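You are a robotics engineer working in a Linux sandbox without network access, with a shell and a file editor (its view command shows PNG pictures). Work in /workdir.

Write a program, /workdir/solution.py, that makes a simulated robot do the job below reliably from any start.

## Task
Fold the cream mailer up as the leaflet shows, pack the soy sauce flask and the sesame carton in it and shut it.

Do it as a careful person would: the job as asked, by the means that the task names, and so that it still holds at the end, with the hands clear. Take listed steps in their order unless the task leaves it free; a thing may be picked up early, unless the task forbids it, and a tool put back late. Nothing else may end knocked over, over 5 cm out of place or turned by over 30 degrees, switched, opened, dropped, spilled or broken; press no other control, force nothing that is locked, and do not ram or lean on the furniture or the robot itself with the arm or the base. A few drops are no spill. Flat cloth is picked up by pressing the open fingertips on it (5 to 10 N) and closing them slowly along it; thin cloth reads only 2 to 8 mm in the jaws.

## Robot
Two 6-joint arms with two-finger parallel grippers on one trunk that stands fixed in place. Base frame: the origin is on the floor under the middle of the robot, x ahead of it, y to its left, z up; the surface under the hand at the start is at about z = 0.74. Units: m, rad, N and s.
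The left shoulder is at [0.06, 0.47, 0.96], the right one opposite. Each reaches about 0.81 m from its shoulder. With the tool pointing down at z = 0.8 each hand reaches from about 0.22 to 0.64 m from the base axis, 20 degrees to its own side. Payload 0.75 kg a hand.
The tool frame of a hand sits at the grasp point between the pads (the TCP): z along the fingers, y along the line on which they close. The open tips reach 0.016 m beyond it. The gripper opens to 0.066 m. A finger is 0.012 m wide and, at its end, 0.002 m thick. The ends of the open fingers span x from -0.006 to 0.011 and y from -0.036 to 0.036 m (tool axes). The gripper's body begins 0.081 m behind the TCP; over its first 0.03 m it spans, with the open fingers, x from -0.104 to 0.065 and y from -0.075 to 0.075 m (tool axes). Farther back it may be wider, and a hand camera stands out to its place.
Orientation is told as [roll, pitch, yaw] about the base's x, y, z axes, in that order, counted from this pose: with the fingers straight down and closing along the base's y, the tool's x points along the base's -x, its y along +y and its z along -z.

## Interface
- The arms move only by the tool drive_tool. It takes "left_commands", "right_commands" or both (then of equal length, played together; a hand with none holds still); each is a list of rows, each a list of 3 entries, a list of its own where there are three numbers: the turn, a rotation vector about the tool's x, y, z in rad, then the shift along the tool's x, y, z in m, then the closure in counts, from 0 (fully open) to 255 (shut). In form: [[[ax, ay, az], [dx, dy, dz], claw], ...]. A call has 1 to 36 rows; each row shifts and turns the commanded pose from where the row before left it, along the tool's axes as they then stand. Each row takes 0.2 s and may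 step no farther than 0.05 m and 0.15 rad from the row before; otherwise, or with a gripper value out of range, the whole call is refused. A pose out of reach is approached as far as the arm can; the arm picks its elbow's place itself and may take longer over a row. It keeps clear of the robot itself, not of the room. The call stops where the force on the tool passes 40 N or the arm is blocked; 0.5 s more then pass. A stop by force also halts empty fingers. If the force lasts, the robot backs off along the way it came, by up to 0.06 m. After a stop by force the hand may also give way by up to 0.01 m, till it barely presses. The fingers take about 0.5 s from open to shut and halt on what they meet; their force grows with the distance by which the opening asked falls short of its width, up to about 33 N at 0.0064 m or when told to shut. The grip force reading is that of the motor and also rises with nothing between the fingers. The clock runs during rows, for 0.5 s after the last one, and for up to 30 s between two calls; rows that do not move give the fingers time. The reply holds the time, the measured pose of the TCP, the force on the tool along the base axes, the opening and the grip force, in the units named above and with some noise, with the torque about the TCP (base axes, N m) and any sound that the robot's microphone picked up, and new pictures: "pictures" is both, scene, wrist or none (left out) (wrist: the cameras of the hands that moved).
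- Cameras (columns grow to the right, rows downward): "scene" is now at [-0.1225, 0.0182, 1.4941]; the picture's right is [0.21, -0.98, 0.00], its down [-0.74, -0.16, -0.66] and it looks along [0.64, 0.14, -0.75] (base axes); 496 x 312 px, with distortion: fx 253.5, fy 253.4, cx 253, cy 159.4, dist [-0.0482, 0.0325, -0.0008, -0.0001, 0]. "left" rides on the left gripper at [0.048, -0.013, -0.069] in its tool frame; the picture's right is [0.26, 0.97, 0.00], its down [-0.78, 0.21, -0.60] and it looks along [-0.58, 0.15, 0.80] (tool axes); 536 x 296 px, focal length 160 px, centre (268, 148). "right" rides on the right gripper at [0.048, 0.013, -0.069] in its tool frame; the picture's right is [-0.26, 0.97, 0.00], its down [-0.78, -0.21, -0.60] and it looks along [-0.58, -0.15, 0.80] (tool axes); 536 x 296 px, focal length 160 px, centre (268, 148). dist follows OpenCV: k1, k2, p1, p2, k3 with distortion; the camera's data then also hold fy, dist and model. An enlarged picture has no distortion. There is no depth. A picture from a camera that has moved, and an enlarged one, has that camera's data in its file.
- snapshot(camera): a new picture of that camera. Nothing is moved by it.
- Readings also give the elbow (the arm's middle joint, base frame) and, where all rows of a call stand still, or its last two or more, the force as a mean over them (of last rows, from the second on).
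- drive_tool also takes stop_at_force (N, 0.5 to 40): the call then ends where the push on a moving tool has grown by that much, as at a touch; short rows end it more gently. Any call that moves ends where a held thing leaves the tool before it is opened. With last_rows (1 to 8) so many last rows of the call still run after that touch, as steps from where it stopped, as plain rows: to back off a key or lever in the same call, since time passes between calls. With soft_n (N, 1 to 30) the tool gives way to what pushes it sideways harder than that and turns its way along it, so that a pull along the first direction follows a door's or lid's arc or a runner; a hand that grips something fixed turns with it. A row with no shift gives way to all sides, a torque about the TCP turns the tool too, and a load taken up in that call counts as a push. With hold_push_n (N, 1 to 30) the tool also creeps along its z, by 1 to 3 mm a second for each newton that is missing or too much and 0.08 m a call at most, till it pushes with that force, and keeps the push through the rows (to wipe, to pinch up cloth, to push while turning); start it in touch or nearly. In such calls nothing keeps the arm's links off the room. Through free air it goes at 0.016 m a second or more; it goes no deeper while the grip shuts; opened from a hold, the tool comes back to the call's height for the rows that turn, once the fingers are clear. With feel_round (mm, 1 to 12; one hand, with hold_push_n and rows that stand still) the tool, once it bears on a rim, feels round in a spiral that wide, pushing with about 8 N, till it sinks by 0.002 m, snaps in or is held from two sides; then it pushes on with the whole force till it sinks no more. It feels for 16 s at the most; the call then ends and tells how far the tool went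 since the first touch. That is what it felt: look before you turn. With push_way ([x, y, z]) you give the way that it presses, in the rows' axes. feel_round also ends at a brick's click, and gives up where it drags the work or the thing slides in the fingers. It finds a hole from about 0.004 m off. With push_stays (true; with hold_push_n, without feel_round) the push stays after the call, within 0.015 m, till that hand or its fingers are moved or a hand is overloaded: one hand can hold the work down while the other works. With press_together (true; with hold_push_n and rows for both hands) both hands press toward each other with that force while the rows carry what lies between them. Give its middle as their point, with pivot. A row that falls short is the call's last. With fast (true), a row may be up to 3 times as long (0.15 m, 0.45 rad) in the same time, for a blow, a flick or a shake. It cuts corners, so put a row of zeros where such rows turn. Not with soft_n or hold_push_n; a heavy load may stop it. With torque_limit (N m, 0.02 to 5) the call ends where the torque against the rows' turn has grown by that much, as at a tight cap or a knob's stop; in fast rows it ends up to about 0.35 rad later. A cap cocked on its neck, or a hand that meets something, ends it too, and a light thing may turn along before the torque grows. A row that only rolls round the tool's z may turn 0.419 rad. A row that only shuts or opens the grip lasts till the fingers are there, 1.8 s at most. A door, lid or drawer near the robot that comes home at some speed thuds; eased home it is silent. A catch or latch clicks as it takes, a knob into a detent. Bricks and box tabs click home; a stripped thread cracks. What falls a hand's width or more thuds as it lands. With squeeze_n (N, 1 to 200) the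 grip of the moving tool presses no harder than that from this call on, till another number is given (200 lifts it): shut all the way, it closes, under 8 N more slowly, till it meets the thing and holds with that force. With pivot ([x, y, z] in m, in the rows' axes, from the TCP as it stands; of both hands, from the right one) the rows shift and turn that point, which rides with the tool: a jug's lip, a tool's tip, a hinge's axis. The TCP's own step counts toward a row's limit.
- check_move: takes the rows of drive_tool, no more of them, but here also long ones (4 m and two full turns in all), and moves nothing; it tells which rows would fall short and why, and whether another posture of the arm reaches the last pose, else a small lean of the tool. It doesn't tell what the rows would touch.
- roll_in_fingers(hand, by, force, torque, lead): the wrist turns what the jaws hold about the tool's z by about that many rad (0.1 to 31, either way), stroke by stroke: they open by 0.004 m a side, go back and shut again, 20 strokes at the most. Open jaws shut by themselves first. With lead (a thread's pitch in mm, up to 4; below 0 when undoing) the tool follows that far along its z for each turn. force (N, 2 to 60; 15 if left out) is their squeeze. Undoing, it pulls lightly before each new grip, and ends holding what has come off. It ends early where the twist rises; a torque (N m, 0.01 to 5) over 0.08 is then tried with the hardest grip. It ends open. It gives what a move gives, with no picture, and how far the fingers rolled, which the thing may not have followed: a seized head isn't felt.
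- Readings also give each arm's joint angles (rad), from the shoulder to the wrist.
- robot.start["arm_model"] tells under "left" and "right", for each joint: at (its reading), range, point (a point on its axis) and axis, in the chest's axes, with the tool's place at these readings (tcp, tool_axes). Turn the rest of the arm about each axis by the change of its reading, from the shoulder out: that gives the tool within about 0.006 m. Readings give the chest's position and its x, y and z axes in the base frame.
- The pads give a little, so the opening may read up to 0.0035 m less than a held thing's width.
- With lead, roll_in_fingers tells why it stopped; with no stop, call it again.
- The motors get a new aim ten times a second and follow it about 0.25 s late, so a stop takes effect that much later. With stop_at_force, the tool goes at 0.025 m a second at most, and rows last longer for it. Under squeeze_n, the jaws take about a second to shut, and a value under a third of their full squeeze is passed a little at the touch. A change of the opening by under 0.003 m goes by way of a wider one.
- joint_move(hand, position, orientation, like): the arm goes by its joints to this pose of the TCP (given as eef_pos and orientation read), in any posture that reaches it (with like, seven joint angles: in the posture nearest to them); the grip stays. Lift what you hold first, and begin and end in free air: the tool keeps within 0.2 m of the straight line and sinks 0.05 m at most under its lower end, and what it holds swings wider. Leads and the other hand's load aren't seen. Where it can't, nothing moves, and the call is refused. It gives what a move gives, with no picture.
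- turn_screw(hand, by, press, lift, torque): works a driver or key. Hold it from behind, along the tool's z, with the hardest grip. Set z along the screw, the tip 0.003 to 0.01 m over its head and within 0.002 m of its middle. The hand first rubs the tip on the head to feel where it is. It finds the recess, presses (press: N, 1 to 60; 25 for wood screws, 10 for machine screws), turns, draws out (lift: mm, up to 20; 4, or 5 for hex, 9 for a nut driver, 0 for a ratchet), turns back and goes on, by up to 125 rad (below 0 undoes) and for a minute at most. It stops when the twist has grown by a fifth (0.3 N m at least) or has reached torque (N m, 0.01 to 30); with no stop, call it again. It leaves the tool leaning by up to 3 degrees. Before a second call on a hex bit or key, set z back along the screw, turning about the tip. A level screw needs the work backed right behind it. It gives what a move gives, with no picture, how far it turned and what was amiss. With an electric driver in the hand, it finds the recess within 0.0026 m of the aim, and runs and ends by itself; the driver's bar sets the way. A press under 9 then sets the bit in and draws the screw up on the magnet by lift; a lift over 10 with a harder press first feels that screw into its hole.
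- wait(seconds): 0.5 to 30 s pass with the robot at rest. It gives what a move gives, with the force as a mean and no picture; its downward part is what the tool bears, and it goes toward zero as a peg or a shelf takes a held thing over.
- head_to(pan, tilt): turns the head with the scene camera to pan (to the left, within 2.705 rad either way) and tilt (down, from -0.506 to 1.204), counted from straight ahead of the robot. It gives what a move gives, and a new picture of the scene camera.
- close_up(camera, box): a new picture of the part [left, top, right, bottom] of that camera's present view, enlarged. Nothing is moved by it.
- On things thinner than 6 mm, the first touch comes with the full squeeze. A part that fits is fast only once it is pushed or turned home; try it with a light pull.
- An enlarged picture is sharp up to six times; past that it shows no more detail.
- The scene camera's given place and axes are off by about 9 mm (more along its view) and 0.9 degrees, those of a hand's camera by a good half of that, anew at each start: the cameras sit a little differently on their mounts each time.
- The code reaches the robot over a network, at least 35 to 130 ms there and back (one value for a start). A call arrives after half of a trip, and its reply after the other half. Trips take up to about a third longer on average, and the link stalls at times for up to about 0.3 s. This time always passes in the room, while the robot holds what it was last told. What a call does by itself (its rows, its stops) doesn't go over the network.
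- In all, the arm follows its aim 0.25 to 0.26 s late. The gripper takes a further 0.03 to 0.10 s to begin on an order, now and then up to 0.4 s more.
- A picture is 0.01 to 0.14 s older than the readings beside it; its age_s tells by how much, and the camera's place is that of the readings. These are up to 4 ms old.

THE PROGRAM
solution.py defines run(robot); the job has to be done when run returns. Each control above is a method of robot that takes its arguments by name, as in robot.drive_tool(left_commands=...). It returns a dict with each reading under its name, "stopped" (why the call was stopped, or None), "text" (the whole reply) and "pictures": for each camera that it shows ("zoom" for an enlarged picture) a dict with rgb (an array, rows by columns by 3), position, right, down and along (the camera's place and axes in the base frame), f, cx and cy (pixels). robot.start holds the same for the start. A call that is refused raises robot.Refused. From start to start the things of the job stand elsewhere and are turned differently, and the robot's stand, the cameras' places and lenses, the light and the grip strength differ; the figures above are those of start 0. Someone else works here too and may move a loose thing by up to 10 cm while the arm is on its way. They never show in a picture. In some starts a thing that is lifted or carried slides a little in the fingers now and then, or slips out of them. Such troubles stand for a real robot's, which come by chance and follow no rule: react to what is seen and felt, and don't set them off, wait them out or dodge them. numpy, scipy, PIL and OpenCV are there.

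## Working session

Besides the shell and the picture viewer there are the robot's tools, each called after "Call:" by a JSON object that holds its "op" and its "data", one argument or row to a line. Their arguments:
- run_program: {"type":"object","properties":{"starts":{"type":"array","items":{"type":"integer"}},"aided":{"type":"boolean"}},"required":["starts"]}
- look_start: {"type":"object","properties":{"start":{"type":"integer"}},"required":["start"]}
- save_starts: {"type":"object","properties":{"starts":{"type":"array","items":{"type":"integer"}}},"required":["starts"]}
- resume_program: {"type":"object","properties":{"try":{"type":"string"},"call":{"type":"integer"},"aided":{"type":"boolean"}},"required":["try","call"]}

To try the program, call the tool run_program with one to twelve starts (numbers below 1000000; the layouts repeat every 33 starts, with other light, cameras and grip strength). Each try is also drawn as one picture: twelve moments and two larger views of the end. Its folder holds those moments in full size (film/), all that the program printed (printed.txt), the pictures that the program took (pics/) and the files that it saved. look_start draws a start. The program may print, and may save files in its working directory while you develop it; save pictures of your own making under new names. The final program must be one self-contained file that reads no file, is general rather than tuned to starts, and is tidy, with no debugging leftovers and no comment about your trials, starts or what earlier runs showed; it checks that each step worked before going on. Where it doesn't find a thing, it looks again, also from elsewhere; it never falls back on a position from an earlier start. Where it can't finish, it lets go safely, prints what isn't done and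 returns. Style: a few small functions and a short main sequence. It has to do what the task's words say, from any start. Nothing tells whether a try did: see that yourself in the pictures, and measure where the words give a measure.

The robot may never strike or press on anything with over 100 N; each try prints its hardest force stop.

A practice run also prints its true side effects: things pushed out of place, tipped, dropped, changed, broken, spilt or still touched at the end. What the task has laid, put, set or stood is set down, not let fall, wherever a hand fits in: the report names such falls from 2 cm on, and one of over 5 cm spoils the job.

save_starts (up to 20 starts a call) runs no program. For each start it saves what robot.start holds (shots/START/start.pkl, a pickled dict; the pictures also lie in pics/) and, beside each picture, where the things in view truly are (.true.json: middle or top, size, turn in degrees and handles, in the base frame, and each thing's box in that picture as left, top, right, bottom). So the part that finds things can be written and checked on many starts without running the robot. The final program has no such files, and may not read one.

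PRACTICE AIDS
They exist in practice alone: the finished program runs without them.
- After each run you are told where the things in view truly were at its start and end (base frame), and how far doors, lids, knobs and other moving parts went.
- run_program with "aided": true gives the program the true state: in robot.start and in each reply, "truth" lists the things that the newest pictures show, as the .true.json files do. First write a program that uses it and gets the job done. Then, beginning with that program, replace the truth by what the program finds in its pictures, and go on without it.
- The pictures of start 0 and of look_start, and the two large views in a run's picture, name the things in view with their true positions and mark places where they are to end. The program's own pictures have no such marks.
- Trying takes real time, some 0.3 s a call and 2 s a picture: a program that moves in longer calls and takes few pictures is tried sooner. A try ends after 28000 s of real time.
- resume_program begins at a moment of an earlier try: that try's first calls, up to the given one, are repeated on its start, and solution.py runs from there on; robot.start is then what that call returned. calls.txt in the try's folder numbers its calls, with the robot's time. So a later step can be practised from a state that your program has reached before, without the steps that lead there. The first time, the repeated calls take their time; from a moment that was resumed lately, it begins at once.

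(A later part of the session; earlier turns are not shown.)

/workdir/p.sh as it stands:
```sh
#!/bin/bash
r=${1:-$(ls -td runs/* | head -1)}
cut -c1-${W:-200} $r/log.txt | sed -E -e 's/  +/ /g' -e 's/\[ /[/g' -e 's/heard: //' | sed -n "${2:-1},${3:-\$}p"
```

Call:
{"op": "run_program", "data": {
  "starts": [330,331,334,341,343,344,345,347,348,366],
  "aided": true
}}

```text
start 330: the program ran to its end; ended at 599 s after 300 calls; force stops 1, the hardest at 40 N; side effects: none; picture: runs/072_start330/film.png
truly, at the start (base frame, m): cream mailer middle [0.381, 0.134, 0.741], turned -63.0 degrees; soy sauce flask middle [0.408, -0.181, 0.759], turned -7.0 degrees; cream mailer inside top [0.385, 0.136, 0.743], turned -63.0 degrees; sesame carton middle [0.494, -0.194, 0.758], turned -14.0 degrees; yellow board middle [0.449, -0.191, 0.744], turned -10.0 degrees; cream mailer front wall middle [0.299, 0.092, 0.741], turned to 0.0 degrees (shut 90.0, open 0.0); cream mailer right inner wall middle [0.474, -0.049, 0.741], turned to 0.0 degrees (shut 90.0, open 0.0); cream mailer right front ear middle [0.355, -0.015, 0.741], turned to -0.0 degrees (shut 90.0, open 0.0); cream mailer left front ear middle [0.245, 0.201, 0.741], turned to -0.0 degrees (shut 90.0, open 0.0); cream mailer left outer wall middle [0.322, 0.252, 0.741], turned to -0.0 degrees (shut 90.0, open 0.0); cream mailer back wall middle [0.464, 0.176, 0.741], turned to -0.0 degrees (shut 90.0, open 0.0); cream mailer right wall top middle [0.458, -0.016, 0.741], turned to 0.0 degrees (shut 90.0, open 0.0); cream mailer right outer wall middle [0.441, 0.016, 0.741], turned to -0.0 degrees (shut 90.0, open 0.0); cream mailer left wall top middle [0.305, 0.285, 0.741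], turned to 0.0 degrees (shut 90.0, open 0.0); cream mailer left back ear middle [0.408, 0.284, 0.741], turned to 0.0 degrees (shut 90.0, open 0.0); cream mailer right back ear middle [0.517, 0.067, 0.741], turned to 0.0 degrees (shut 90.0, open 0.0)
truly, at the end (base frame, m): cream mailer middle [0.5, 0.295, 0.788], turned -43.0 degrees; soy sauce flask middle [0.408, -0.181, 0.759], turned -7.0 degrees; cream mailer inside top [0.503, 0.298, 0.786], turned -43.0 degrees; sesame carton middle [0.494, -0.194, 0.758], turned -14.0 degrees; cream mailer left front ear middle [0.404, 0.355, 0.869], turned to 51.2 degrees (shut 90.0, open 0.0); cream mailer left inner wall middle [0.35, 0.435, 0.788], turned to 0.1 degrees (shut 90.0, open 0.0); cream mailer left outer wall middle [0.403, 0.385, 0.788], turned to 0.1 degrees (shut 90.0, open 0.0); cream mailer front wall middle [0.472, 0.265, 0.867], turned to 31.0 degrees (shut 90.0, open 0.0); cream mailer left back ear middle [0.458, 0.428, 0.743], turned to 2.9 degrees (shut 90.0, open 0.0); cream mailer left lid wing middle [0.528, 0.49, 0.742], turned to 0.2 degrees (shut 90.0, open 0.0); cream mailer back wall middle [0.548, 0.347, 0.743], turned to 51.0 degrees (shut 90.0, open 0.0); cream mailer right front ear middle [0.561, 0.182, 0.867], turned to 0.1 degrees (shut 90.0, open 0.0); yellow board middle [0.449, -0.191, 0.744], turned -10.0 degrees; cream mailer lid middle [0.61, 0.413, 0.742], turned to -0.2 degrees (shut 90.0, open 0.0)
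truly, parts that move: cream mailer front wall turns from 90 (shut) to 0 (open) degrees: 0 at the start, -0.3 to 66.9 on the way, 31 at the end; cream mailer right inner wall turns from 90 (shut) to 0 (open) degrees: 0 at the start, 0 to 0 on the way, 0 at the end; cream mailer right front ear turns from 90 (shut) to 0 (open) degrees: -0 at the start, -0 to 0.1 on the way, 0.1 at the end; cream mailer left front ear turns from 90 (shut) to 0 (open) degrees: -0 at the start, -0.7 to 89.3 on the way, 51.2 at the end; cream mailer left outer wall turns from 90 (shut) to 0 (open) degrees: -0 at the start, -0 to 2.1 on the way, 0.1 at the end; cream mailer back wall turns from 90 (shut) to 0 (open) degrees: -0 at the start, -0.1 to 143.8 on the way, 51 at the end; cream mailer right wall top turns from 90 (shut) to 0 (open) degrees: 0 at the start, 0 to 0 on the way, 0 at the end; cream mailer right outer wall turns from 90 (shut) to 0 (open) degrees: -0 at the start, -1.7 to 1.4 on the way, -1.7 at the end
17 raise_wall: a move was stopped: stopped in row 23 (left hand): the force on the tool passed its limit at 40 N 
34 raise_wall: the front wall could not be taken by its ear
66 raise_wall: the front wall could not be taken by its ear
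69 raise_wall: a move was stopped: stopped in row 22 (left hand): the arm was blocked; the commanded pose is now 
76 raise_wall: the mailer was lost from sight
77 Not done: folding the mailer, packing the flask, packing the carton, shutting the mailer (the mailer was lost

start 331: the program ran to its end; ended at 725 s after 537 calls; force stops 1, the hardest at 40 N; side effects: none; picture: runs/072_start331/film.png
truly, at the start (base frame, m): cream mailer middle [0.362, 0.128, 0.741], turned -90.0 degrees; soy sauce flask middle [0.405, -0.341, 0.759], turned 124.0 degrees; cream mailer inside top [0.366, 0.128, 0.743], turned -90.0 degrees; sesame carton middle [0.357, -0.268, 0.758], turned 117.0 degrees; cream mailer right inner wall middle [0.36, -0.077, 0.741], turned to 0.0 degrees (shut 90.0, open 0.0); yellow board middle [0.384, -0.303, 0.744], turned 121.0 degrees; cream mailer front wall middle [0.269, 0.129, 0.741], turned to 0.0 degrees (shut 90.0, open 0.0); cream mailer right wall top middle [0.36, -0.041, 0.741], turned to 0.0 degrees (shut 90.0, open 0.0); cream mailer right outer wall middle [0.36, -0.004, 0.741], turned to -0.0 degrees (shut 90.0, open 0.0); cream mailer back wall middle [0.454, 0.127, 0.741], turned to -0.0 degrees (shut 90.0, open 0.0); cream mailer right front ear middle [0.269, 0.008, 0.741], turned to -0.0 degrees (shut 90.0, open 0.0); cream mailer right back ear middle [0.452, 0.006, 0.741], turned to 0.0 degrees (shut 90.0, open 0.0); cream mailer left outer wall middle [0.363, 0.26, 0.741], turned to -0.0 degrees (shut 90.0, open 0.0); cream mailer left front ear middle [0.271, 0.25, 0.741], turned to -0.0 degrees (shut 90.0, open 0.0); cream mailer left back ear middle [0.454, 0.249, 0.741], turned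 to 0.0 degrees (shut 90.0, open 0.0); cream mailer left wall top middle [0.363, 0.297, 0.741], turned to 0.0 degrees (shut 90.0, open 0.0)
truly, at the end (base frame, m): cream mailer middle [0.342, 0.12, 0.741], turned -80.0 degrees; soy sauce flask middle [0.405, -0.341, 0.759], turned 124.0 degrees; cream mailer inside top [0.346, 0.121, 0.743], turned -80.0 degrees; sesame carton middle [0.357, -0.268, 0.758], turned 117.0 degrees; cream mailer left lid wing middle [0.39, 0.242, 0.866], turned to 0.1 degrees (shut 90.0, open 0.0); cream mailer left wall top middle [0.325, 0.214, 0.809], turned to 85.8 degrees (shut 90.0, open 0.0); yellow board middle [0.384, -0.303, 0.744], turned 121.0 degrees; cream mailer left outer wall middle [0.325, 0.217, 0.775], turned to 89.6 degrees (shut 90.0, open 0.0); cream mailer left inner wall middle [0.326, 0.21, 0.776], turned to 93.6 degrees (shut 90.0, open 0.0); cream mailer tuck flap middle [0.416, 0.133, 0.953], turned to -1.0 degrees (shut 90.0, open 0.0); cream mailer lid middle [0.409, 0.132, 0.866], turned to -0.3 degrees (shut 90.0, open 0.0); cream mailer back wall middle [0.402, 0.131, 0.775], turned to 85.8 degrees (shut 90.0, open 0.0); cream mailer front wall middle [0.28, 0.109, 0.775], turned to 84.0 degrees (shut 90.0, open 0.0)
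truly, parts that move: cream mailer right inner wall turns from 90 (shut) to 0 (open) degrees: 0 at the start, -0.3 to 109.3 on the way, 94.4 at the end; cream mailer front wall turns from 90 (shut) to 0 (open) degrees: 0 at the start, -0.3 to 146.1 on the way, 84 at the end; cream mailer right wall top turns from 90 (shut) to 0 (open) degrees: 0 at the start, -0.6 to 98.5 on the way, 84.9 at the end; cream mailer right outer wall turns from 90 (shut) to 0 (open) degrees: -0 at the start, -0.1 to 90.4 on the way, 89.6 at the end; cream mailer back wall turns from 90 (shut) to 0 (open) degrees: -0 at the start, -0 to 146.4 on the way, 85.8 at the end; cream mailer right front ear turns from 90 (shut) to 0 (open) degrees: -0 at the start, -22.6 to 144.5 on the way, 89.5 at the end; cream mailer right back ear turns from 90 (shut) to 0 (open) degrees: 0 at the start, -24.2 to 146 on the way, 89.5 at the end; cream mailer left outer wall turns from 90 (shut) to 0 (open) degrees: -0 at the start, -0 to 90.4 on the way, 89.6 at the end
14 raise_wall: a move was stopped: stopped in row 7 (left hand): the force on the tool passed its limit at 40 N (
76 roll_right_side: the right tabs did not click home
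108 roll_right_side: the right tabs did not click home
140 roll_right_side: the right tabs did not click home
172 roll_right_side: the right tabs did not click home
204 roll_right_side: the right tabs did not click home
205 Not done: folding the mailer, packing the flask, packing the carton, shutting the mailer (the right tabs did n

start 334: the program ran to its end; ended at 561 s after 299 calls; force stops 0; side effects: none; picture: runs/072_start334/film.png
truly, at the start (base frame, m): cream mailer middle [0.374, 0.215, 0.741], turned -72.0 degrees; soy sauce flask middle [0.468, -0.222, 0.759], turned -159.0 degrees; cream mailer inside top [0.378, 0.216, 0.743], turned -72.0 degrees; sesame carton middle [0.387, -0.251, 0.758], turned -166.0 degrees; cream mailer right outer wall middle [0.416, 0.09, 0.741], turned to -0.0 degrees (shut 90.0, open 0.0); cream mailer front wall middle [0.287, 0.186, 0.741], turned to 0.0 degrees (shut 90.0, open 0.0); cream mailer right front ear middle [0.326, 0.071, 0.741], turned to -0.0 degrees (shut 90.0, open 0.0); cream mailer back wall middle [0.462, 0.244, 0.741], turned to -0.0 degrees (shut 90.0, open 0.0); cream mailer right wall top middle [0.428, 0.055, 0.741], turned to 0.0 degrees (shut 90.0, open 0.0); cream mailer right back ear middle [0.499, 0.129, 0.741], turned to 0.0 degrees (shut 90.0, open 0.0); cream mailer right inner wall middle [0.439, 0.021, 0.741], turned to 0.0 degrees (shut 90.0, open 0.0); yellow board middle [0.427, -0.233, 0.744], turned -162.0 degrees; cream mailer left outer wall middle [0.333, 0.34, 0.741], turned to -0.0 degrees (shut 90.0, open 0.0); cream mailer left front ear middle [0.249, 0.301, 0.741], turned to -0.0 degrees (shut 90.0, open 0.0); cream mailer lid middle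 [0.548, 0.273, 0.741], turned to -0.0 degrees (shut 90.0, open 0.0); cream mailer left back ear middle [0.422, 0.359, 0.741], turned to 0.0 degrees (shut 90.0, open 0.0)
truly, at the end (base frame, m): cream mailer middle [0.362, 0.115, 0.741], turned -76.0 degrees; soy sauce flask middle [0.365, 0.113, 0.754], turned -167.0 degrees; cream mailer left wall top middle [0.339, 0.207, 0.809], turned to 83.8 degrees (shut 90.0, open 0.0); cream mailer left outer wall middle [0.339, 0.21, 0.775], turned to 89.6 degrees (shut 90.0, open 0.0); cream mailer left inner wall middle [0.34, 0.203, 0.776], turned to 95.5 degrees (shut 90.0, open 0.0); cream mailer left front ear middle [0.305, 0.199, 0.776], turned to 89.5 degrees (shut 90.0, open 0.0); cream mailer left lid wing middle [0.343, 0.195, 0.782], turned to 101.2 degrees (shut 90.0, open 0.0); yellow board middle [0.427, -0.233, 0.744], turned -162.0 degrees; cream mailer lid middle [0.362, 0.115, 0.806], turned to 91.2 degrees (shut 90.0, open 0.0); cream mailer back wall middle [0.419, 0.128, 0.775], turned to 91.1 degrees (shut 90.0, open 0.0); cream mailer tuck flap middle [0.307, 0.101, 0.774], turned to 88.3 degrees (shut 90.0, open 0.0); cream mailer front wall middle [0.302, 0.1, 0.775], turned to 85.2 degrees (shut 90.0, open 0.0)
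truly, parts that move: cream mailer right outer wall turns from 90 (shut) to 0 (open) degrees: -0 at the start, -0.6 to 90.4 on the way, 89.6 at the end; cream mailer front wall turns from 90 (shut) to 0 (open) degrees: 0 at the start, -0.9 to 146.7 on the way, 85.2 at the end; cream mailer right front ear turns from 90 (shut) to 0 (open) degrees: -0 at the start, -24.4 to 147.8 on the way, 89.5 at the end; cream mailer back wall turns from 90 (shut) to 0 (open) degrees: -0 at the start, -0.1 to 147.1 on the way, 91.1 at the end; cream mailer right wall top turns from 90 (shut) to 0 (open) degrees: 0 at the start, -0.5 to 99.4 on the way, 93.4 at the end; cream mailer right back ear turns from 90 (shut) to 0 (open) degrees: 0 at the start, -26.3 to 147.9 on the way, 89.5 at the end; cream mailer right inner wall turns from 90 (shut) to 0 (open) degrees: 0 at the start, 0 to 107.9 on the way, 86 at the end; cream mailer left outer wall turns from 90 (shut) to 0 (open) degrees: -0 at the start, -0 to 90.4 on the way, 89.6 at the end

start 341: the program ran to its end; ended at 616 s after 315 calls; force stops 0; side effects: none; picture: runs/072_start341/film.png
truly, at the start (base frame, m): cream mailer middle [0.345, 0.142, 0.741], turned -69.0 degrees; soy sauce flask middle [0.33, -0.306, 0.759], turned 91.0 degrees; cream mailer inside top [0.349, 0.144, 0.743], turned -69.0 degrees; sesame carton middle [0.329, -0.22, 0.758], turned 84.0 degrees; yellow board middle [0.332, -0.264, 0.744], turned 88.0 degrees; cream mailer right inner wall middle [0.418, -0.05, 0.741], turned to 0.0 degrees (shut 90.0, open 0.0); cream mailer right wall top middle [0.405, -0.016, 0.741], turned to 0.0 degrees (shut 90.0, open 0.0); cream mailer front wall middle [0.259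, 0.11, 0.741], turned to 0.0 degrees (shut 90.0, open 0.0); cream mailer right outer wall middle [0.392, 0.019, 0.741], turned to -0.0 degrees (shut 90.0, open 0.0); cream mailer right front ear middle [0.303, -0.003, 0.741], turned to -0.0 degrees (shut 90.0, open 0.0); cream mailer back wall middle [0.432, 0.175, 0.741], turned to -0.0 degrees (shut 90.0, open 0.0); cream mailer right back ear middle [0.474, 0.061, 0.741], turned to 0.0 degrees (shut 90.0, open 0.0); cream mailer left outer wall middle [0.299, 0.266, 0.741], turned to -0.0 degrees (shut 90.0, open 0.0); cream mailer left front ear middle [0.217, 0.223, 0.741], turned to -0.0 degrees (shut 90.0, open 0.0); cream mailer left back ear middle [0.388, 0.288, 0.741], turned to 0.0 degrees (shut 90.0, open 0.0); cream mailer left wall top middle [0.286, 0.3, 0.741], turned to 0.0 degrees (shut 90.0, open 0.0)
truly, at the end (base frame, m): cream mailer middle [0.34, 0.099, 0.741], turned -76.0 degrees; soy sauce flask middle [0.342, 0.096, 0.754], turned 13.0 degrees; cream mailer inside top [0.344, 0.1, 0.743], turned -76.0 degrees; sesame carton middle [0.344, 0.098, 0.775], turned 14.0 degrees; cream mailer left wall top middle [0.317, 0.192, 0.809], turned to 85.1 degrees (shut 90.0, open 0.0); cream mailer left outer wall middle [0.316, 0.195, 0.775], turned to 89.6 degrees (shut 90.0, open 0.0); cream mailer left inner wall middle [0.318, 0.188, 0.776], turned to 94.2 degrees (shut 90.0, open 0.0); yellow board middle [0.332, -0.264, 0.744], turned 88.0 degrees; cream mailer left lid wing middle [0.321, 0.179, 0.782], turned to 101.3 degrees (shut 90.0, open 0.0); cream mailer left front ear middle [0.283, 0.183, 0.776], turned to 89.5 degrees (shut 90.0, open 0.0); cream mailer lid middle [0.34, 0.099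, 0.806], turned to 91.2 degrees (shut 90.0, open 0.0); cream mailer back wall middle [0.397, 0.113, 0.775], turned to 91.1 degrees (shut 90.0, open 0.0); cream mailer tuck flap middle [0.285, 0.086, 0.774], turned to 88.4 degrees (shut 90.0, open 0.0); cream mailer front wall middle [0.28, 0.084, 0.775], turned to 85.3 degrees (shut 90.0, open 0.0)
truly, parts that move: cream mailer right inner wall turns from 90 (shut) to 0 (open) degrees: 0 at the start, 0 to 109.5 on the way, 85.5 at the end; cream mailer right wall top turns from 90 (shut) to 0 (open) degrees: 0 at the start, -0.6 to 97.2 on the way, 93.8 at the end; cream mailer front wall turns from 90 (shut) to 0 (open) degrees: 0 at the start, -0.1 to 146.6 on the way, 85.3 at the end; cream mailer right outer wall turns from 90 (shut) to 0 (open) degrees: -0 at the start, -0.6 to 90.4 on the way, 89.5 at the end; cream mailer right front ear turns from 90 (shut) to 0 (open) degrees: -0 at the start, -24.1 to 144.8 on the way, 89.5 at the end; cream mailer back wall turns from 90 (shut) to 0 (open) degrees: -0 at the start, -0 to 147.1 on the way, 91.1 at the end; cream mailer right back ear turns from 90 (shut) to 0 (open) degrees: 0 at the start, -70.6 to 0.3 on the way, -70.2 at the end; cream mailer left outer wall turns from 90 (shut) to 0 (open) degrees: -0 at the start, -0 to 90.4 on the way, 89.6 at the end
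42 roll_right_side: the mailer was lost from sight

start 343: the program ran to its end; ended at 588 s after 299 calls; force stops 0; side effects: none; picture: runs/072_start343/film.png
truly, at the start (base frame, m): cream mailer middle [0.347, 0.24, 0.741], turned -115.0 degrees; soy sauce flask middle [0.36, -0.224, 0.759], turned -10.0 degrees; cream mailer inside top [0.35, 0.238, 0.743], turned -115.0 degrees; sesame carton middle [0.446, -0.241, 0.758], turned -17.0 degrees; cream mailer left back ear middle [0.48, 0.312, 0.741], turned to 0.0 degrees (shut 90.0, open 0.0); cream mailer left outer wall middle [0.402, 0.36, 0.741], turned to -0.0 degrees (shut 90.0, open 0.0); cream mailer left wall top middle [0.418, 0.393, 0.741], turned to 0.0 degrees (shut 90.0, open 0.0); cream mailer left inner wall middle [0.433, 0.426, 0.741], turned to 0.0 degrees (shut 90.0, open 0.0); cream mailer left lid wing middle [0.56, 0.264, 0.741], turned to 0.0 degrees (shut 90.0, open 0.0); cream mailer back wall middle [0.431, 0.201, 0.741], turned to -0.0 degrees (shut 90.0, open 0.0); yellow board middle [0.402, -0.236, 0.744], turned -13.0 degrees; cream mailer left front ear middle [0.315, 0.388, 0.741], turned to -0.0 degrees (shut 90.0, open 0.0); cream mailer right inner wall middle [0.26, 0.054, 0.741], turned to 0.0 degrees (shut 90.0, open 0.0); cream mailer lid middle [0.513, 0.163, 0.741], turned to -0.0 degrees (shut 90.0, open 0.0); cream mailer right back ear middle [0.378, 0.092, 0.741], turned to 0.0 degrees (shut 90.0, open 0.0); cream mailer right wall top middle [0.276, 0.087, 0.741], turned to 0.0 degrees (shut 90.0, open 0.0)
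truly, at the end (base frame, m): cream mailer middle [0.363, 0.109, 0.741], turned -77.0 degrees; cream mailer inside top [0.367, 0.109, 0.743], turned -77.0 degrees; sesame carton middle [0.368, 0.111, 0.775], turned 14.0 degrees; cream mailer left wall top middle [0.341, 0.201, 0.809], turned to 83.7 degrees (shut 90.0, open 0.0); cream mailer left outer wall middle [0.34, 0.204, 0.775], turned to 89.6 degrees (shut 90.0, open 0.0); cream mailer left back ear middle [0.372, 0.208, 0.773], turned to 89.5 degrees (shut 90.0, open 0.0); cream mailer left inner wall middle [0.342, 0.197, 0.776], turned to 95.6 degrees (shut 90.0, open 0.0); cream mailer left front ear middle [0.306, 0.193, 0.776], turned to 89.5 degrees (shut 90.0, open 0.0); cream mailer left lid wing middle [0.345, 0.189, 0.782], turned to 101.3 degrees (shut 90.0, open 0.0); yellow board middle [0.402, -0.235, 0.744], turned -13.0 degrees; cream mailer lid middle [0.363, 0.109, 0.806], turned to 91.2 degrees (shut 90.0, open 0.0); cream mailer back wall middle [0.42, 0.122, 0.775], turned to 91.1 degrees (shut 90.0, open 0.0); cream mailer tuck flap middle [0.308, 0.096, 0.774], turned to 88.4 degrees (shut 90.0, open 0.0); cream mailer front wall middle [0.303, 0.094, 0.775], turned to 85.2 degrees (shut 90.0, open 0.0)
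truly, parts that move: cream mailer left back ear turns from 90 (shut) to 0 (open) degrees: 0 at the start, -19.2 to 152.3 on the way, 89.5 at the end; cream mailer left outer wall turns from 90 (shut) to 0 (open) degrees: -0 at the start, -0 to 90.3 on the way, 89.6 at the end; cream mailer left wall top turns from 90 (shut) to 0 (open) degrees: 0 at the start, -0.1 to 93.1 on the way, 83.7 at the end; cream mailer left inner wall turns from 90 (shut) to 0 (open) degrees: 0 at the start, 0 to 109.5 on the way, 95.6 at the end; cream mailer left lid wing turns from 90 (shut) to 0 (open) degrees: 0 at the start, -18.1 to 172 on the way, 101.3 at the end; cream mailer back wall turns from 90 (shut) to 0 (open) degrees: -0 at the start, -0.1 to 144.5 on the way, 91.1 at the end; cream mailer left front ear turns from 90 (shut) to 0 (open) degrees: -0 at the start, -21.9 to 158.4 on the way, 89.5 at the end; cream mailer right inner wall turns from 90 (shut) to 0 (open) degrees: 0 at the start, 0 to 105.3 on the way, 85.5 at the end

start 344: the program ran to its end; ended at 572 s after 284 calls; force stops 0; side effects: none; picture: runs/072_start344/film.png
truly, at the start (base frame, m): cream mailer middle [0.274, 0.127, 0.741], turned -110.0 degrees; soy sauce flask middle [0.352, -0.257, 0.759], turned -13.0 degrees; cream mailer inside top [0.278, 0.125, 0.743], turned -110.0 degrees; sesame carton middle [0.437, -0.278, 0.758], turned -20.0 degrees; cream mailer back wall middle [0.361, 0.095, 0.741], turned to -0.0 degrees (shut 90.0, open 0.0); yellow board middle [0.393, -0.27, 0.744], turned -16.0 degrees; cream mailer left back ear middle [0.401, 0.209, 0.741], turned to 0.0 degrees (shut 90.0, open 0.0); cream mailer left outer wall middle [0.319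, 0.251, 0.741], turned to -0.0 degrees (shut 90.0, open 0.0); cream mailer lid middle [0.446, 0.063, 0.741], turned to -0.0 degrees (shut 90.0, open 0.0); cream mailer front wall middle [0.187, 0.158, 0.741], turned to 0.0 degrees (shut 90.0, open 0.0); cream mailer right lid wing middle [0.408, -0.042, 0.741], turned to 0.0 degrees (shut 90.0, open 0.0); cream mailer left wall top middle [0.332, 0.285, 0.741], turned to 0.0 degrees (shut 90.0, open 0.0); cream mailer right back ear middle [0.318, -0.019, 0.741], turned to 0.0 degrees (shut 90.0, open 0.0); cream mailer left lid wing middle [0.485, 0.168, 0.741], turned to 0.0 degrees (shut 90.0, open 0.0); cream mailer right outer wall middle [0.228, 0.003, 0.741], turned to -0.0 degrees (shut 90.0, open 0.0); cream mailer left front ear middle [0.23, 0.272, 0.741], turned to -0.0 degrees (shut 90.0, open 0.0)
truly, at the end (base frame, m): cream mailer middle [0.356, 0.12, 0.741], turned -76.0 degrees; soy sauce flask middle [0.359, 0.121, 0.754], turned -167.0 degrees; cream mailer inside top [0.36, 0.121, 0.743], turned -76.0 degrees; sesame carton middle [0.362, 0.12, 0.775], turned -167.0 degrees; cream mailer left wall top middle [0.332, 0.212, 0.809], turned to 86.0 degrees (shut 90.0, open 0.0); yellow board middle [0.393, -0.27, 0.744], turned -16.0 degrees; cream mailer left outer wall middle [0.331, 0.216, 0.775], turned to 89.6 degrees (shut 90.0, open 0.0); cream mailer left back ear middle [0.363, 0.22, 0.773], turned to 89.5 degrees (shut 90.0, open 0.0); cream mailer left inner wall middle [0.333, 0.209, 0.776], turned to 93.4 degrees (shut 90.0, open 0.0); cream mailer left lid wing middle [0.336, 0.2, 0.782], turned to 101.1 degrees (shut 90.0, open 0.0); cream mailer left front ear middle [0.298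, 0.204, 0.776], turned to 89.5 degrees (shut 90.0, open 0.0); cream mailer lid middle [0.356, 0.12, 0.806], turned to 91.2 degrees (shut 90.0, open 0.0); teal t-shirt middle [0.637, -0.385, 0.781]; cream mailer back wall middle [0.412, 0.135, 0.775], turned to 91.1 degrees (shut 90.0, open 0.0); cream mailer tuck flap middle [0.301, 0.106, 0.774], turned to 88.3 degrees (shut 90.0, open 0.0); washing tub middle [0.645, -0.39, 0.775], turned 0.0 degrees
truly, parts that move: cream mailer back wall turns from 90 (shut) to 0 (open) degrees: -0 at the start, -0.1 to 147.1 on the way, 91.1 at the end; cream mailer left back ear turns from 90 (shut) to 0 (open) degrees: 0 at the start, -25 to 151.9 on the way, 89.5 at the end; cream mailer left outer wall turns from 90 (shut) to 0 (open) degrees: -0 at the start, -0 to 90.4 on the way, 89.6 at the end; cream mailer lid turns from 90 (shut) to 0 (open) degrees: -0 at the start, -2 to 91.2 on the way, 91.2 at the end; cream mailer front wall turns from 90 (shut) to 0 (open) degrees: 0 at the start, -1 to 147.1 on the way, 85 at the end; cream mailer right lid wing turns from 90 (shut) to 0 (open) degrees: 0 at the start, 0 to 172 on the way, 103.2 at the end; cream mailer left wall top turns from 90 (shut) to 0 (open) degrees: 0 at the start, -0.1 to 98.5 on the way, 86 at the end; cream mailer right back ear turns from 90 (shut) to 0 (open) degrees: 0 at the start, -26.3 to 144.5 on the way, 89.5 at the end

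start 345: the program ran to its end; ended at 584 s after 307 calls; force stops 0; side effects: none; picture: runs/072_start345/film.png
truly, at the start (base frame, m): cream mailer middle [0.319, 0.122, 0.741], turned -62.0 degrees; soy sauce flask middle [0.431, -0.308, 0.759], turned 77.0 degrees; cream mailer inside top [0.322, 0.124, 0.743], turned -62.0 degrees; sesame carton middle [0.452, -0.224, 0.758], turned 70.0 degrees; cream mailer back wall middle [0.401, 0.165, 0.741], turned to -0.0 degrees (shut 90.0, open 0.0); cream mailer lid middle [0.481, 0.208, 0.741], turned to -0.0 degrees (shut 90.0, open 0.0); cream mailer left back ear middle [0.343, 0.272, 0.741], turned to 0.0 degrees (shut 90.0, open 0.0); cream mailer right back ear middle [0.456, 0.057, 0.741], turned to 0.0 degrees (shut 90.0, open 0.0); cream mailer left lid wing middle [0.429, 0.307, 0.741], turned to 0.0 degrees (shut 90.0, open 0.0); cream mailer left outer wall middle [0.257, 0.239, 0.741], turned to -0.0 degrees (shut 90.0, open 0.0); cream mailer right lid wing middle [0.534, 0.109, 0.741], turned to 0.0 degrees (shut 90.0, open 0.0); cream mailer right outer wall middle [0.38, 0.005, 0.741], turned to -0.0 degrees (shut 90.0, open 0.0); cream mailer front wall middle [0.237, 0.079, 0.741], turned to 0.0 degrees (shut 90.0, open 0.0); cream mailer right front ear middle [0.295, -0.028, 0.741], turned to -0.0 degrees (shut 90.0, open 0.0); cream mailer right inner wall middle [0.415, -0.059, 0.741], turned to 0.0 degrees (shut 90.0, open 0.0); cream mailer left wall top middle [0.24, 0.271, 0.741], turned to 0.0 degrees (shut 90.0, open 0.0)
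truly, at the end (base frame, m): cream mailer middle [0.334, 0.127, 0.741], turned -75.0 degrees; soy sauce flask middle [0.337, 0.122, 0.754], turned 14.0 degrees; sesame carton middle [0.341, 0.124, 0.775], turned 16.0 degrees; cream mailer left wall top middle [0.309, 0.219, 0.809], turned to 83.8 degrees (shut 90.0, open 0.0); cream mailer left outer wall middle [0.308, 0.222, 0.775], turned to 89.6 degrees (shut 90.0, open 0.0); cream mailer left inner wall middle [0.31, 0.215, 0.776], turned to 95.5 degrees (shut 90.0, open 0.0); cream mailer left lid wing middle [0.313, 0.207, 0.782], turned to 101.2 degrees (shut 90.0, open 0.0); cream mailer left front ear middle [0.275, 0.21, 0.776], turned to 89.5 degrees (shut 90.0, open 0.0); yellow board middle [0.444, -0.268, 0.744], turned 74.0 degrees; cream mailer lid middle [0.334, 0.127, 0.806], turned to 91.2 degrees (shut 90.0, open 0.0); cream mailer back wall middle [0.39, 0.142, 0.775], turned to 91.1 degrees (shut 90.0, open 0.0); cream mailer tuck flap middle [0.28, 0.112, 0.774], turned to 88.4 degrees (shut 90.0, open 0.0); cream mailer front wall middle [0.274, 0.111, 0.775], turned to 85.1 degrees (shut 90.0, open 0.0)
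truly, parts that move: cream mailer back wall turns from 90 (shut) to 0 (open) degrees: -0 at the start, -0 to 145.2 on the way, 91.1 at the end; cream mailer lid turns from 90 (shut) to 0 (open) degrees: -0 at the start, -1.5 to 91.2 on the way, 91.2 at the end; cream mailer left back ear turns from 90 (shut) to 0 (open) degrees: 0 at the start, -20.5 to 151.8 on the way, 89.5 at the end; cream mailer right back ear turns from 90 (shut) to 0 (open) degrees: 0 at the start, -21 to 143.5 on the way, 89.5 at the end; cream mailer left lid wing turns from 90 (shut) to 0 (open) degrees: 0 at the start, -19 to 172 on the way, 101.2 at the end; cream mailer left outer wall turns from 90 (shut) to 0 (open) degrees: -0 at the start, -0 to 90.4 on the way, 89.6 at the end; cream mailer right lid wing turns from 90 (shut) to 0 (open) degrees: 0 at the start, 0 to 172 on the way, 103.2 at the end; cream mailer right outer wall turns from 90 (shut) to 0 (open) degrees: -0 at the start, -0 to 90.4 on the way, 89.6 at the end
61 pack: the sesame carton is not where it was

start 347: the program ran to its end; ended at 569 s after 303 calls; force stops 0; side effects: none; picture: runs/072_start347/film.png
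truly, at the start (base frame, m): cream mailer middle [0.361, 0.155, 0.741], turned -63.0 degrees; soy sauce flask middle [0.342, -0.347, 0.759], turned 82.0 degrees; cream mailer inside top [0.365, 0.157, 0.743], turned -63.0 degrees; sesame carton middle [0.356, -0.261, 0.758], turned 75.0 degrees; yellow board middle [0.352, -0.305, 0.744], turned 79.0 degrees; cream mailer front wall middle [0.279, 0.113, 0.741], turned to 0.0 degrees (shut 90.0, open 0.0); cream mailer left front ear middle [0.225, 0.221, 0.741], turned to -0.0 degrees (shut 90.0, open 0.0); cream mailer left outer wall middle [0.301, 0.272, 0.741], turned to -0.0 degrees (shut 90.0, open 0.0); cream mailer back wall middle [0.444, 0.197, 0.741], turned to -0.0 degrees (shut 90.0, open 0.0); cream mailer right front ear middle [0.336, 0.005, 0.741], turned to -0.0 degrees (shut 90.0, open 0.0); cream mailer right outer wall middle [0.422, 0.037, 0.741], turned to -0.0 degrees (shut 90.0, open 0.0); cream mailer left wall top middle [0.284, 0.305, 0.741], turned to 0.0 degrees (shut 90.0, open 0.0); cream mailer left back ear middle [0.387, 0.304, 0.741], turned to 0.0 degrees (shut 90.0, open 0.0); cream mailer right inner wall middle [0.455, -0.028, 0.741], turned to 0.0 degrees (shut 90.0, open 0.0); cream mailer right wall top middle [0.439, 0.005, 0.741], turned to 0.0 degrees (shut 90.0, open 0.0); cream mailer right back ear middle [0.498, 0.089, 0.741], turned to 0.0 degrees (shut 90.0, open 0.0)
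truly, at the end (base frame, m): cream mailer middle [0.343, 0.124, 0.741], turned -75.0 degrees; soy sauce flask middle [0.346, 0.12, 0.754], turned 14.0 degrees; cream mailer inside top [0.347, 0.125, 0.743], turned -75.0 degrees; sesame carton middle [0.347, 0.12, 0.775], turned 15.0 degrees; yellow board middle [0.352, -0.305, 0.744], turned 79.0 degrees; cream mailer left wall top middle [0.318, 0.216, 0.809], turned to 80.5 degrees (shut 90.0, open 0.0); cream mailer left outer wall middle [0.317, 0.219, 0.775], turned to 89.7 degrees (shut 90.0, open 0.0); cream mailer left inner wall middle [0.319, 0.212, 0.777], turned to 98.8 degrees (shut 90.0, open 0.0); cream mailer left lid wing middle [0.322, 0.207, 0.781], turned to 94.3 degrees (shut 90.0, open 0.0); cream mailer left front ear middle [0.283, 0.207, 0.776], turned to 89.5 degrees (shut 90.0, open 0.0); cream mailer lid middle [0.343, 0.124, 0.806], turned to 91.2 degrees (shut 90.0, open 0.0); cream mailer back wall middle [0.399, 0.14, 0.775], turned to 91.1 degrees (shut 90.0, open 0.0); cream mailer tuck flap middle [0.289, 0.109, 0.774], turned to 88.3 degrees (shut 90.0, open 0.0); cream mailer front wall middle [0.283, 0.108, 0.775], turned to 84.4 degrees (shut 90.0, open 0.0)
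truly, parts that move: cream mailer front wall turns from 90 (shut) to 0 (open) degrees: 0 at the start, -1 to 144.1 on the way, 84.4 at the end; cream mailer left front ear turns from 90 (shut) to 0 (open) degrees: -0 at the start, -16.3 to 168.3 on the way, 89.5 at the end; cream mailer left outer wall turns from 90 (shut) to 0 (open) degrees: -0 at the start, -0 to 90.3 on the way, 89.7 at the end; cream mailer back wall turns from 90 (shut) to 0 (open) degrees: -0 at the start, -0 to 144.8 on the way, 91.1 at the end; cream mailer right front ear turns from 90 (shut) to 0 (open) degrees: -0 at the start, -17.4 to 141.1 on the way, 89.5 at the end; cream mailer right outer wall turns from 90 (shut) to 0 (open) degrees: -0 at the start, -0.1 to 90.4 on the way, 89.6 at the end; cream mailer left wall top turns from 90 (shut) to 0 (open) degrees: 0 at the start, -0.1 to 90.4 on the way, 80.5 at the end; cream mailer left back ear turns from 90 (shut) to 0 (open) degrees: 0 at the start, -19.3 to 150.6 on the way, 89.5 at the end

start 348: the program ran to its end; ended at 597 s after 308 calls; force stops 0; side effects: none; picture: runs/072_start348/film.png
truly, at the start (base frame, m): cream mailer middle [0.337, 0.267, 0.741], turned -102.0 degrees; soy sauce flask middle [0.431, -0.107, 0.759], turned 165.0 degrees; cream mailer inside top [0.341, 0.266, 0.743], turned -102.0 degrees; sesame carton middle [0.347, -0.084, 0.758], turned 158.0 degrees; cream mailer left back ear middle [0.451, 0.366, 0.741], turned to 0.0 degrees (shut 90.0, open 0.0); cream mailer left outer wall middle [0.365, 0.396, 0.741], turned to -0.0 degrees (shut 90.0, open 0.0); cream mailer left wall top middle [0.372, 0.432, 0.741], turned to 0.0 degrees (shut 90.0, open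 0.0); cream mailer left inner wall middle [0.38, 0.467, 0.741], turned to 0.0 degrees (shut 90.0, open 0.0); cream mailer back wall middle [0.427, 0.247, 0.741], turned to -0.0 degrees (shut 90.0, open 0.0); cream mailer left lid wing middle [0.54, 0.337, 0.741], turned to 0.0 degrees (shut 90.0, open 0.0); cream mailer left front ear middle [0.273, 0.405, 0.741], turned to -0.0 degrees (shut 90.0, open 0.0); cream mailer lid middle [0.516, 0.228, 0.741], turned to -0.0 degrees (shut 90.0, open 0.0); cream mailer right inner wall middle [0.293, 0.066, 0.741], turned to 0.0 degrees (shut 90.0, open 0.0); yellow board middle [0.39, -0.093, 0.744], turned 162.0 degrees; cream mailer front wall middle [0.247, 0.286, 0.741], turned to 0.0 degrees (shut 90.0, open 0.0); cream mailer right wall top middle [0.301, 0.102, 0.741], turned to 0.0 degrees (shut 90.0, open 0.0)
truly, at the end (base frame, m): cream mailer middle [0.32, 0.153, 0.741], turned -76.0 degrees; soy sauce flask middle [0.32, 0.157, 0.754], turned -167.0 degrees; cream mailer inside top [0.324, 0.154, 0.743], turned -76.0 degrees; cream mailer left wall top middle [0.298, 0.246, 0.809], turned to 83.6 degrees (shut 90.0, open 0.0); cream mailer left back ear middle [0.329, 0.253, 0.773], turned to 89.5 degrees (shut 90.0, open 0.0); cream mailer left outer wall middle [0.297, 0.249, 0.775], turned to 89.6 degrees (shut 90.0, open 0.0); cream mailer left inner wall middle [0.298, 0.242, 0.776], turned to 95.7 degrees (shut 90.0, open 0.0); cream mailer left lid wing middle [0.302, 0.233, 0.782], turned to 101.2 degrees (shut 90.0, open 0.0); cream mailer left front ear middle [0.263, 0.237, 0.776], turned to 89.5 degrees (shut 90.0, open 0.0); cream mailer lid middle [0.321, 0.153, 0.806], turned to 91.5 degrees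 (shut 90.0, open 0.0); cream mailer back wall middle [0.377, 0.167, 0.775], turned to 90.8 degrees (shut 90.0, open 0.0); cream mailer tuck flap middle [0.265, 0.14, 0.774], turned to 88.0 degrees (shut 90.0, open 0.0); cream mailer front wall middle [0.26, 0.139, 0.775], turned to 84.5 degrees (shut 90.0, open 0.0); cream mailer right wall top middle [0.343, 0.061, 0.809], turned to 90.3 degrees (shut 90.0, open 0.0); cream mailer right lid wing middle [0.34, 0.075, 0.782], turned to 103.2 degrees (shut 90.0, open 0.0)
truly, parts that move: cream mailer left back ear turns from 90 (shut) to 0 (open) degrees: 0 at the start, -25.7 to 151.2 on the way, 89.5 at the end; cream mailer left outer wall turns from 90 (shut) to 0 (open) degrees: -0 at the start, -0 to 90.4 on the way, 89.6 at the end; cream mailer left wall top turns from 90 (shut) to 0 (open) degrees: 0 at the start, -0.2 to 98.5 on the way, 83.6 at the end; cream mailer left inner wall turns from 90 (shut) to 0 (open) degrees: 0 at the start, 0 to 109.5 on the way, 95.7 at the end; cream mailer back wall turns from 90 (shut) to 0 (open) degrees: -0 at the start, -0.1 to 147.1 on the way, 90.8 at the end; cream mailer left lid wing turns from 90 (shut) to 0 (open) degrees: 0 at the start, -15.7 to 172 on the way, 101.2 at the end; cream mailer left front ear turns from 90 (shut) to 0 (open) degrees: -0 at the start, -23.5 to 154.2 on the way, 89.5 at the end; cream mailer lid turns from 90 (shut) to 0 (open) degrees: -0 at the start, -2.2 to 91.5 on the way, 91.5 at the end

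start 366: the program ran to its end; ended at 568 s after 284 calls; force stops 0; side effects: none; picture: runs/072_start366/film.png
truly, at the start (base frame, m): cream mailer middle [0.301, 0.162, 0.741], turned -101.0 degrees; soy sauce flask middle [0.358, -0.365, 0.759], turned 99.0 degrees; cream mailer inside top [0.305, 0.161, 0.743], turned -101.0 degrees; sesame carton middle [0.346, -0.279, 0.758], turned 92.0 degrees; yellow board middle [0.355, -0.323, 0.744], turned 96.0 degrees; cream mailer right inner wall middle [0.263, -0.04, 0.741], turned to 0.0 degrees (shut 90.0, open 0.0); cream mailer right outer wall middle [0.277, 0.032, 0.741], turned to -0.0 degrees (shut 90.0, open 0.0); cream mailer right wall top middle [0.27, -0.004, 0.741], turned to 0.0 degrees (shut 90.0, open 0.0); cream mailer right back ear middle [0.368, 0.025, 0.741], turned to 0.0 degrees (shut 90.0, open 0.0); cream mailer right front ear middle [0.189, 0.059, 0.741], turned to -0.0 degrees (shut 90.0, open 0.0); cream mailer right lid wing middle [0.461, 0.017, 0.741], turned to 0.0 degrees (shut 90.0, open 0.0); cream mailer front wall middle [0.211, 0.179, 0.741], turned to 0.0 degrees (shut 90.0, open 0.0); cream mailer back wall middle [0.392, 0.144, 0.741], turned to -0.0 degrees (shut 90.0, open 0.0); teal t-shirt middle [0.637, -0.335, 0.781]; cream mailer lid middle [0.481, 0.127, 0.741], turned to -0.0 degrees (shut 90.0, open 0.0); cream mailer left outer wall middle [0.326, 0.291, 0.741], turned to -0.0 degrees (shut 90.0, open 0.0)
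truly, at the end (base frame, m): cream mailer middle [0.35, 0.129, 0.741], turned -76.0 degrees; soy sauce flask middle [0.354, 0.123, 0.754], turned 13.0 degrees; cream mailer inside top [0.354, 0.13, 0.743], turned -76.0 degrees; sesame carton middle [0.358, 0.13, 0.775], turned 14.0 degrees; yellow board middle [0.355, -0.323, 0.744], turned 96.0 degrees; cream mailer left wall top middle [0.327, 0.221, 0.809], turned to 84.4 degrees (shut 90.0, open 0.0); cream mailer left outer wall middle [0.326, 0.224, 0.775], turned to 89.6 degrees (shut 90.0, open 0.0); cream mailer left inner wall middle [0.328, 0.217, 0.776], turned to 94.9 degrees (shut 90.0, open 0.0); cream mailer left lid wing middle [0.331, 0.209, 0.782], turned to 101.3 degrees (shut 90.0, open 0.0); cream mailer left front ear middle [0.292, 0.212, 0.776], turned to 89.5 degrees (shut 90.0, open 0.0); cream mailer lid middle [0.351, 0.129, 0.806], turned to 91.2 degrees (shut 90.0, open 0.0); teal t-shirt middle [0.637, -0.335, 0.781]; cream mailer back wall middle [0.407, 0.143, 0.775], turned to 91.1 degrees (shut 90.0, open 0.0); washing tub middle [0.645, -0.34, 0.775], turned 0.0 degrees; cream mailer tuck flap middle [0.296, 0.115, 0.774], turned to 88.3 degrees (shut 90.0, open 0.0); cream mailer front wall middle [0.29, 0.113, 0.775], turned to 84.4 degrees (shut 90.0, open 0.0)
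truly, parts that move: cream mailer right inner wall turns from 90 (shut) to 0 (open) degrees: 0 at the start, 0 to 109.8 on the way, 89.8 at the end; cream mailer right outer wall turns from 90 (shut) to 0 (open) degrees: -0 at the start, -0.2 to 90.4 on the way, 89.6 at the end; cream mailer right wall top turns from 90 (shut) to 0 (open) degrees: 0 at the start, -0.4 to 90.2 on the way, 89.6 at the end; cream mailer right back ear turns from 90 (shut) to 0 (open) degrees: 0 at the start, -25.2 to 142.9 on the way, 89.5 at the end; cream mailer right front ear turns from 90 (shut) to 0 (open) degrees: -0 at the start, -22.4 to 145.8 on the way, 89.5 at the end; cream mailer right lid wing turns from 90 (shut) to 0 (open) degrees: 0 at the start, 0 to 172 on the way, 103.2 at the end; cream mailer front wall turns from 90 (shut) to 0 (open) degrees: 0 at the start, -0.7 to 146 on the way, 84.4 at the end; cream mailer back wall turns from 90 (shut) to 0 (open) degrees: -0 at the start, -0 to 146.7 on the way, 91.1 at the end
```

```bash
cd /workdir; W=170 ./p.sh runs/072_start330 5 48
```

```text
 place [0.43 0.18] -15.0 ease 0.35 clear 0.019 from 0.35
 place [0.391 0.184] -13.0 ease 0.19 clear 0.017 from 0.18
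 place [0.355 0.115] 13.0 ease 0.25 clear 0.033 from 0.25
4 LOOK raise_wall:994 56s d=-0,0,0.0 t0 | fit 0.96 b?-0 
 place [0.379 0.154] 33.0 ease 0.17 clear 0.010 from 0.07
5 draw_blank:974 69s d=-9,15,2.7 t0 | L16,225,4 w0.1 
6 draw_blank:975 71s d=-10,16,2.7 t0 | L13,227,106 w0.1 
7 LOOK draw_blank:977 71s d=-0,0,-0.2 t0 | L32,209,106 w0.1 fit 0.93 
8 LOOK raise_ear:921 75s d=-0,-0,-0.2 t0 | L90,117,72 w65.9 fit 0.94 
9 LOOK raise_ear:934 88s d=-0,0,-0.1 t0 lbe=27 | L86,133,86 w66.0 fit 0.96 
 bite -2.4 True 51.0
10 LOOK raise_wall:1002 124s d=-1,0,0.2 t0 lbe=4 b=84 rbe=-6 | L47,180,77 w44.5 fit 0.93 b?84 
11 LOOK raise_wall:994 124s d=-1,-0,0.2 t0 | L47,180,77 w44.5 fit 0.91 f?-0 
12 LOOK raise_ear:921 130s d=-1,-0,0.0 t0 | L-90,120,73 w63.6 fit 0.97 
13 LOOK raise_ear:934 143s d=-0,-0,-0.0 t0 | L-91,135,89 w65.9 fit 0.94 
 bite -2.4 False 46.9
14 LOOK raise_ear:921 145s d=-0,0,-0.0 t0 | L-88,119,74 w65.9 fit 0.98 
15 LOOK raise_ear:934 158s d=-0,0,-0.0 t0 lfe=26 | L-90,131,86 w66.1 fit 0.95 
 bite -3.1 True 49.7
 STOP row 23 (left ): the force on the tool passed its limit at 40 N (the re
16 FAILED take_ear:950 165s d=-0,0,-0.0 t0 | L-94,143,24 w49.6 
## raise_wall: a move was stopped: stopped in row 23 (left hand): the force on the tool passed its limit at 40 N (the readings are from after the stop); the commanded pos
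17 before let_go 165s d=-0,0,-0.0 t0 | L-94,143,24 w49.6 
18 LOOK raise_wall:994 180s d=-1,0,-0.1 t0 | L-204,220,263 w65.9 fit 0.93 f?-1 
19 LOOK raise_ear:921 184s d=-0,0,-0.0 t0 | L-90,121,73 w65.9 fit 1.00 
20 LOOK raise_ear:934 196s d=-1,0,-0.0 t0 lfe=46 b=80 | L-92,127,86 w66.1 fit 0.87 lfe?1 
 bite -2.4 False 46.5
21 LOOK raise_ear:921 199s d=-1,0,0.0 t0 | L-88,120,73 w66.1 fit 0.93 lfe?5 
22 LOOK raise_ear:934 212s d=-0,0,0.1 t0 | L-94,128,87 w65.3 fit 0.91 lfe?2 
 bite -3.1 False 46.5
23 LOOK take_ear:955 221s d=-1,0,0.2 t0 | L-80,203,65 w45.6 fit 0.90 lfe?7 
24 LOOK raise_ear:921 225s d=-0,0,0.2 t0 | L-90,121,72 w65.7 fit 0.90 lfe?8 
25 LOOK raise_ear:934 239s d=-0,0,-0.1 t0 | L-92,128,86 w65.6 fit 0.86 lfe?3 
 bite -1.7 False 46.7
26 LOOK raise_ear:921 241s d=-0,0,-0.1 t0 | L-91,120,71 w65.6 fit 0.92 lfe?3 
27 LOOK raise_ear:934 254s d=-0,0,-0.1 t0 | L-90,129,86 w65.5 fit 0.89 lfe?2 
 bite -2.4 False 47.0
28 LOOK take_ear:955 264s d=0,0,0.1 t0 b=76 | L-85,188,66 w45.7 fit 0.86 lfe?1 
29 LOOK raise_ear:921 269s d=0,0,0.1 t0 | L-90,120,73 w65.0 fit 0.88 lfe?1 
30 LOOK raise_ear:934 282s d=-0,0,0.0 t0 | L-91,125,86 w65.9 fit 0.85 lfe?-1 
 bite -3.8 False 45.3
31 LOOK raise_ear:921 284s d=-0,0,0.0 t0 | L-89,120,72 w65.9 fit 0.89 lfe?-1 
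32 LOOK raise_ear:934 297s d=-1,0,0.1 t0 lfe=50 | L-88,130,84 w65.3 fit 0.85 lbe?-1 lfe?-0 
 bite -1.0 False 47.1
```

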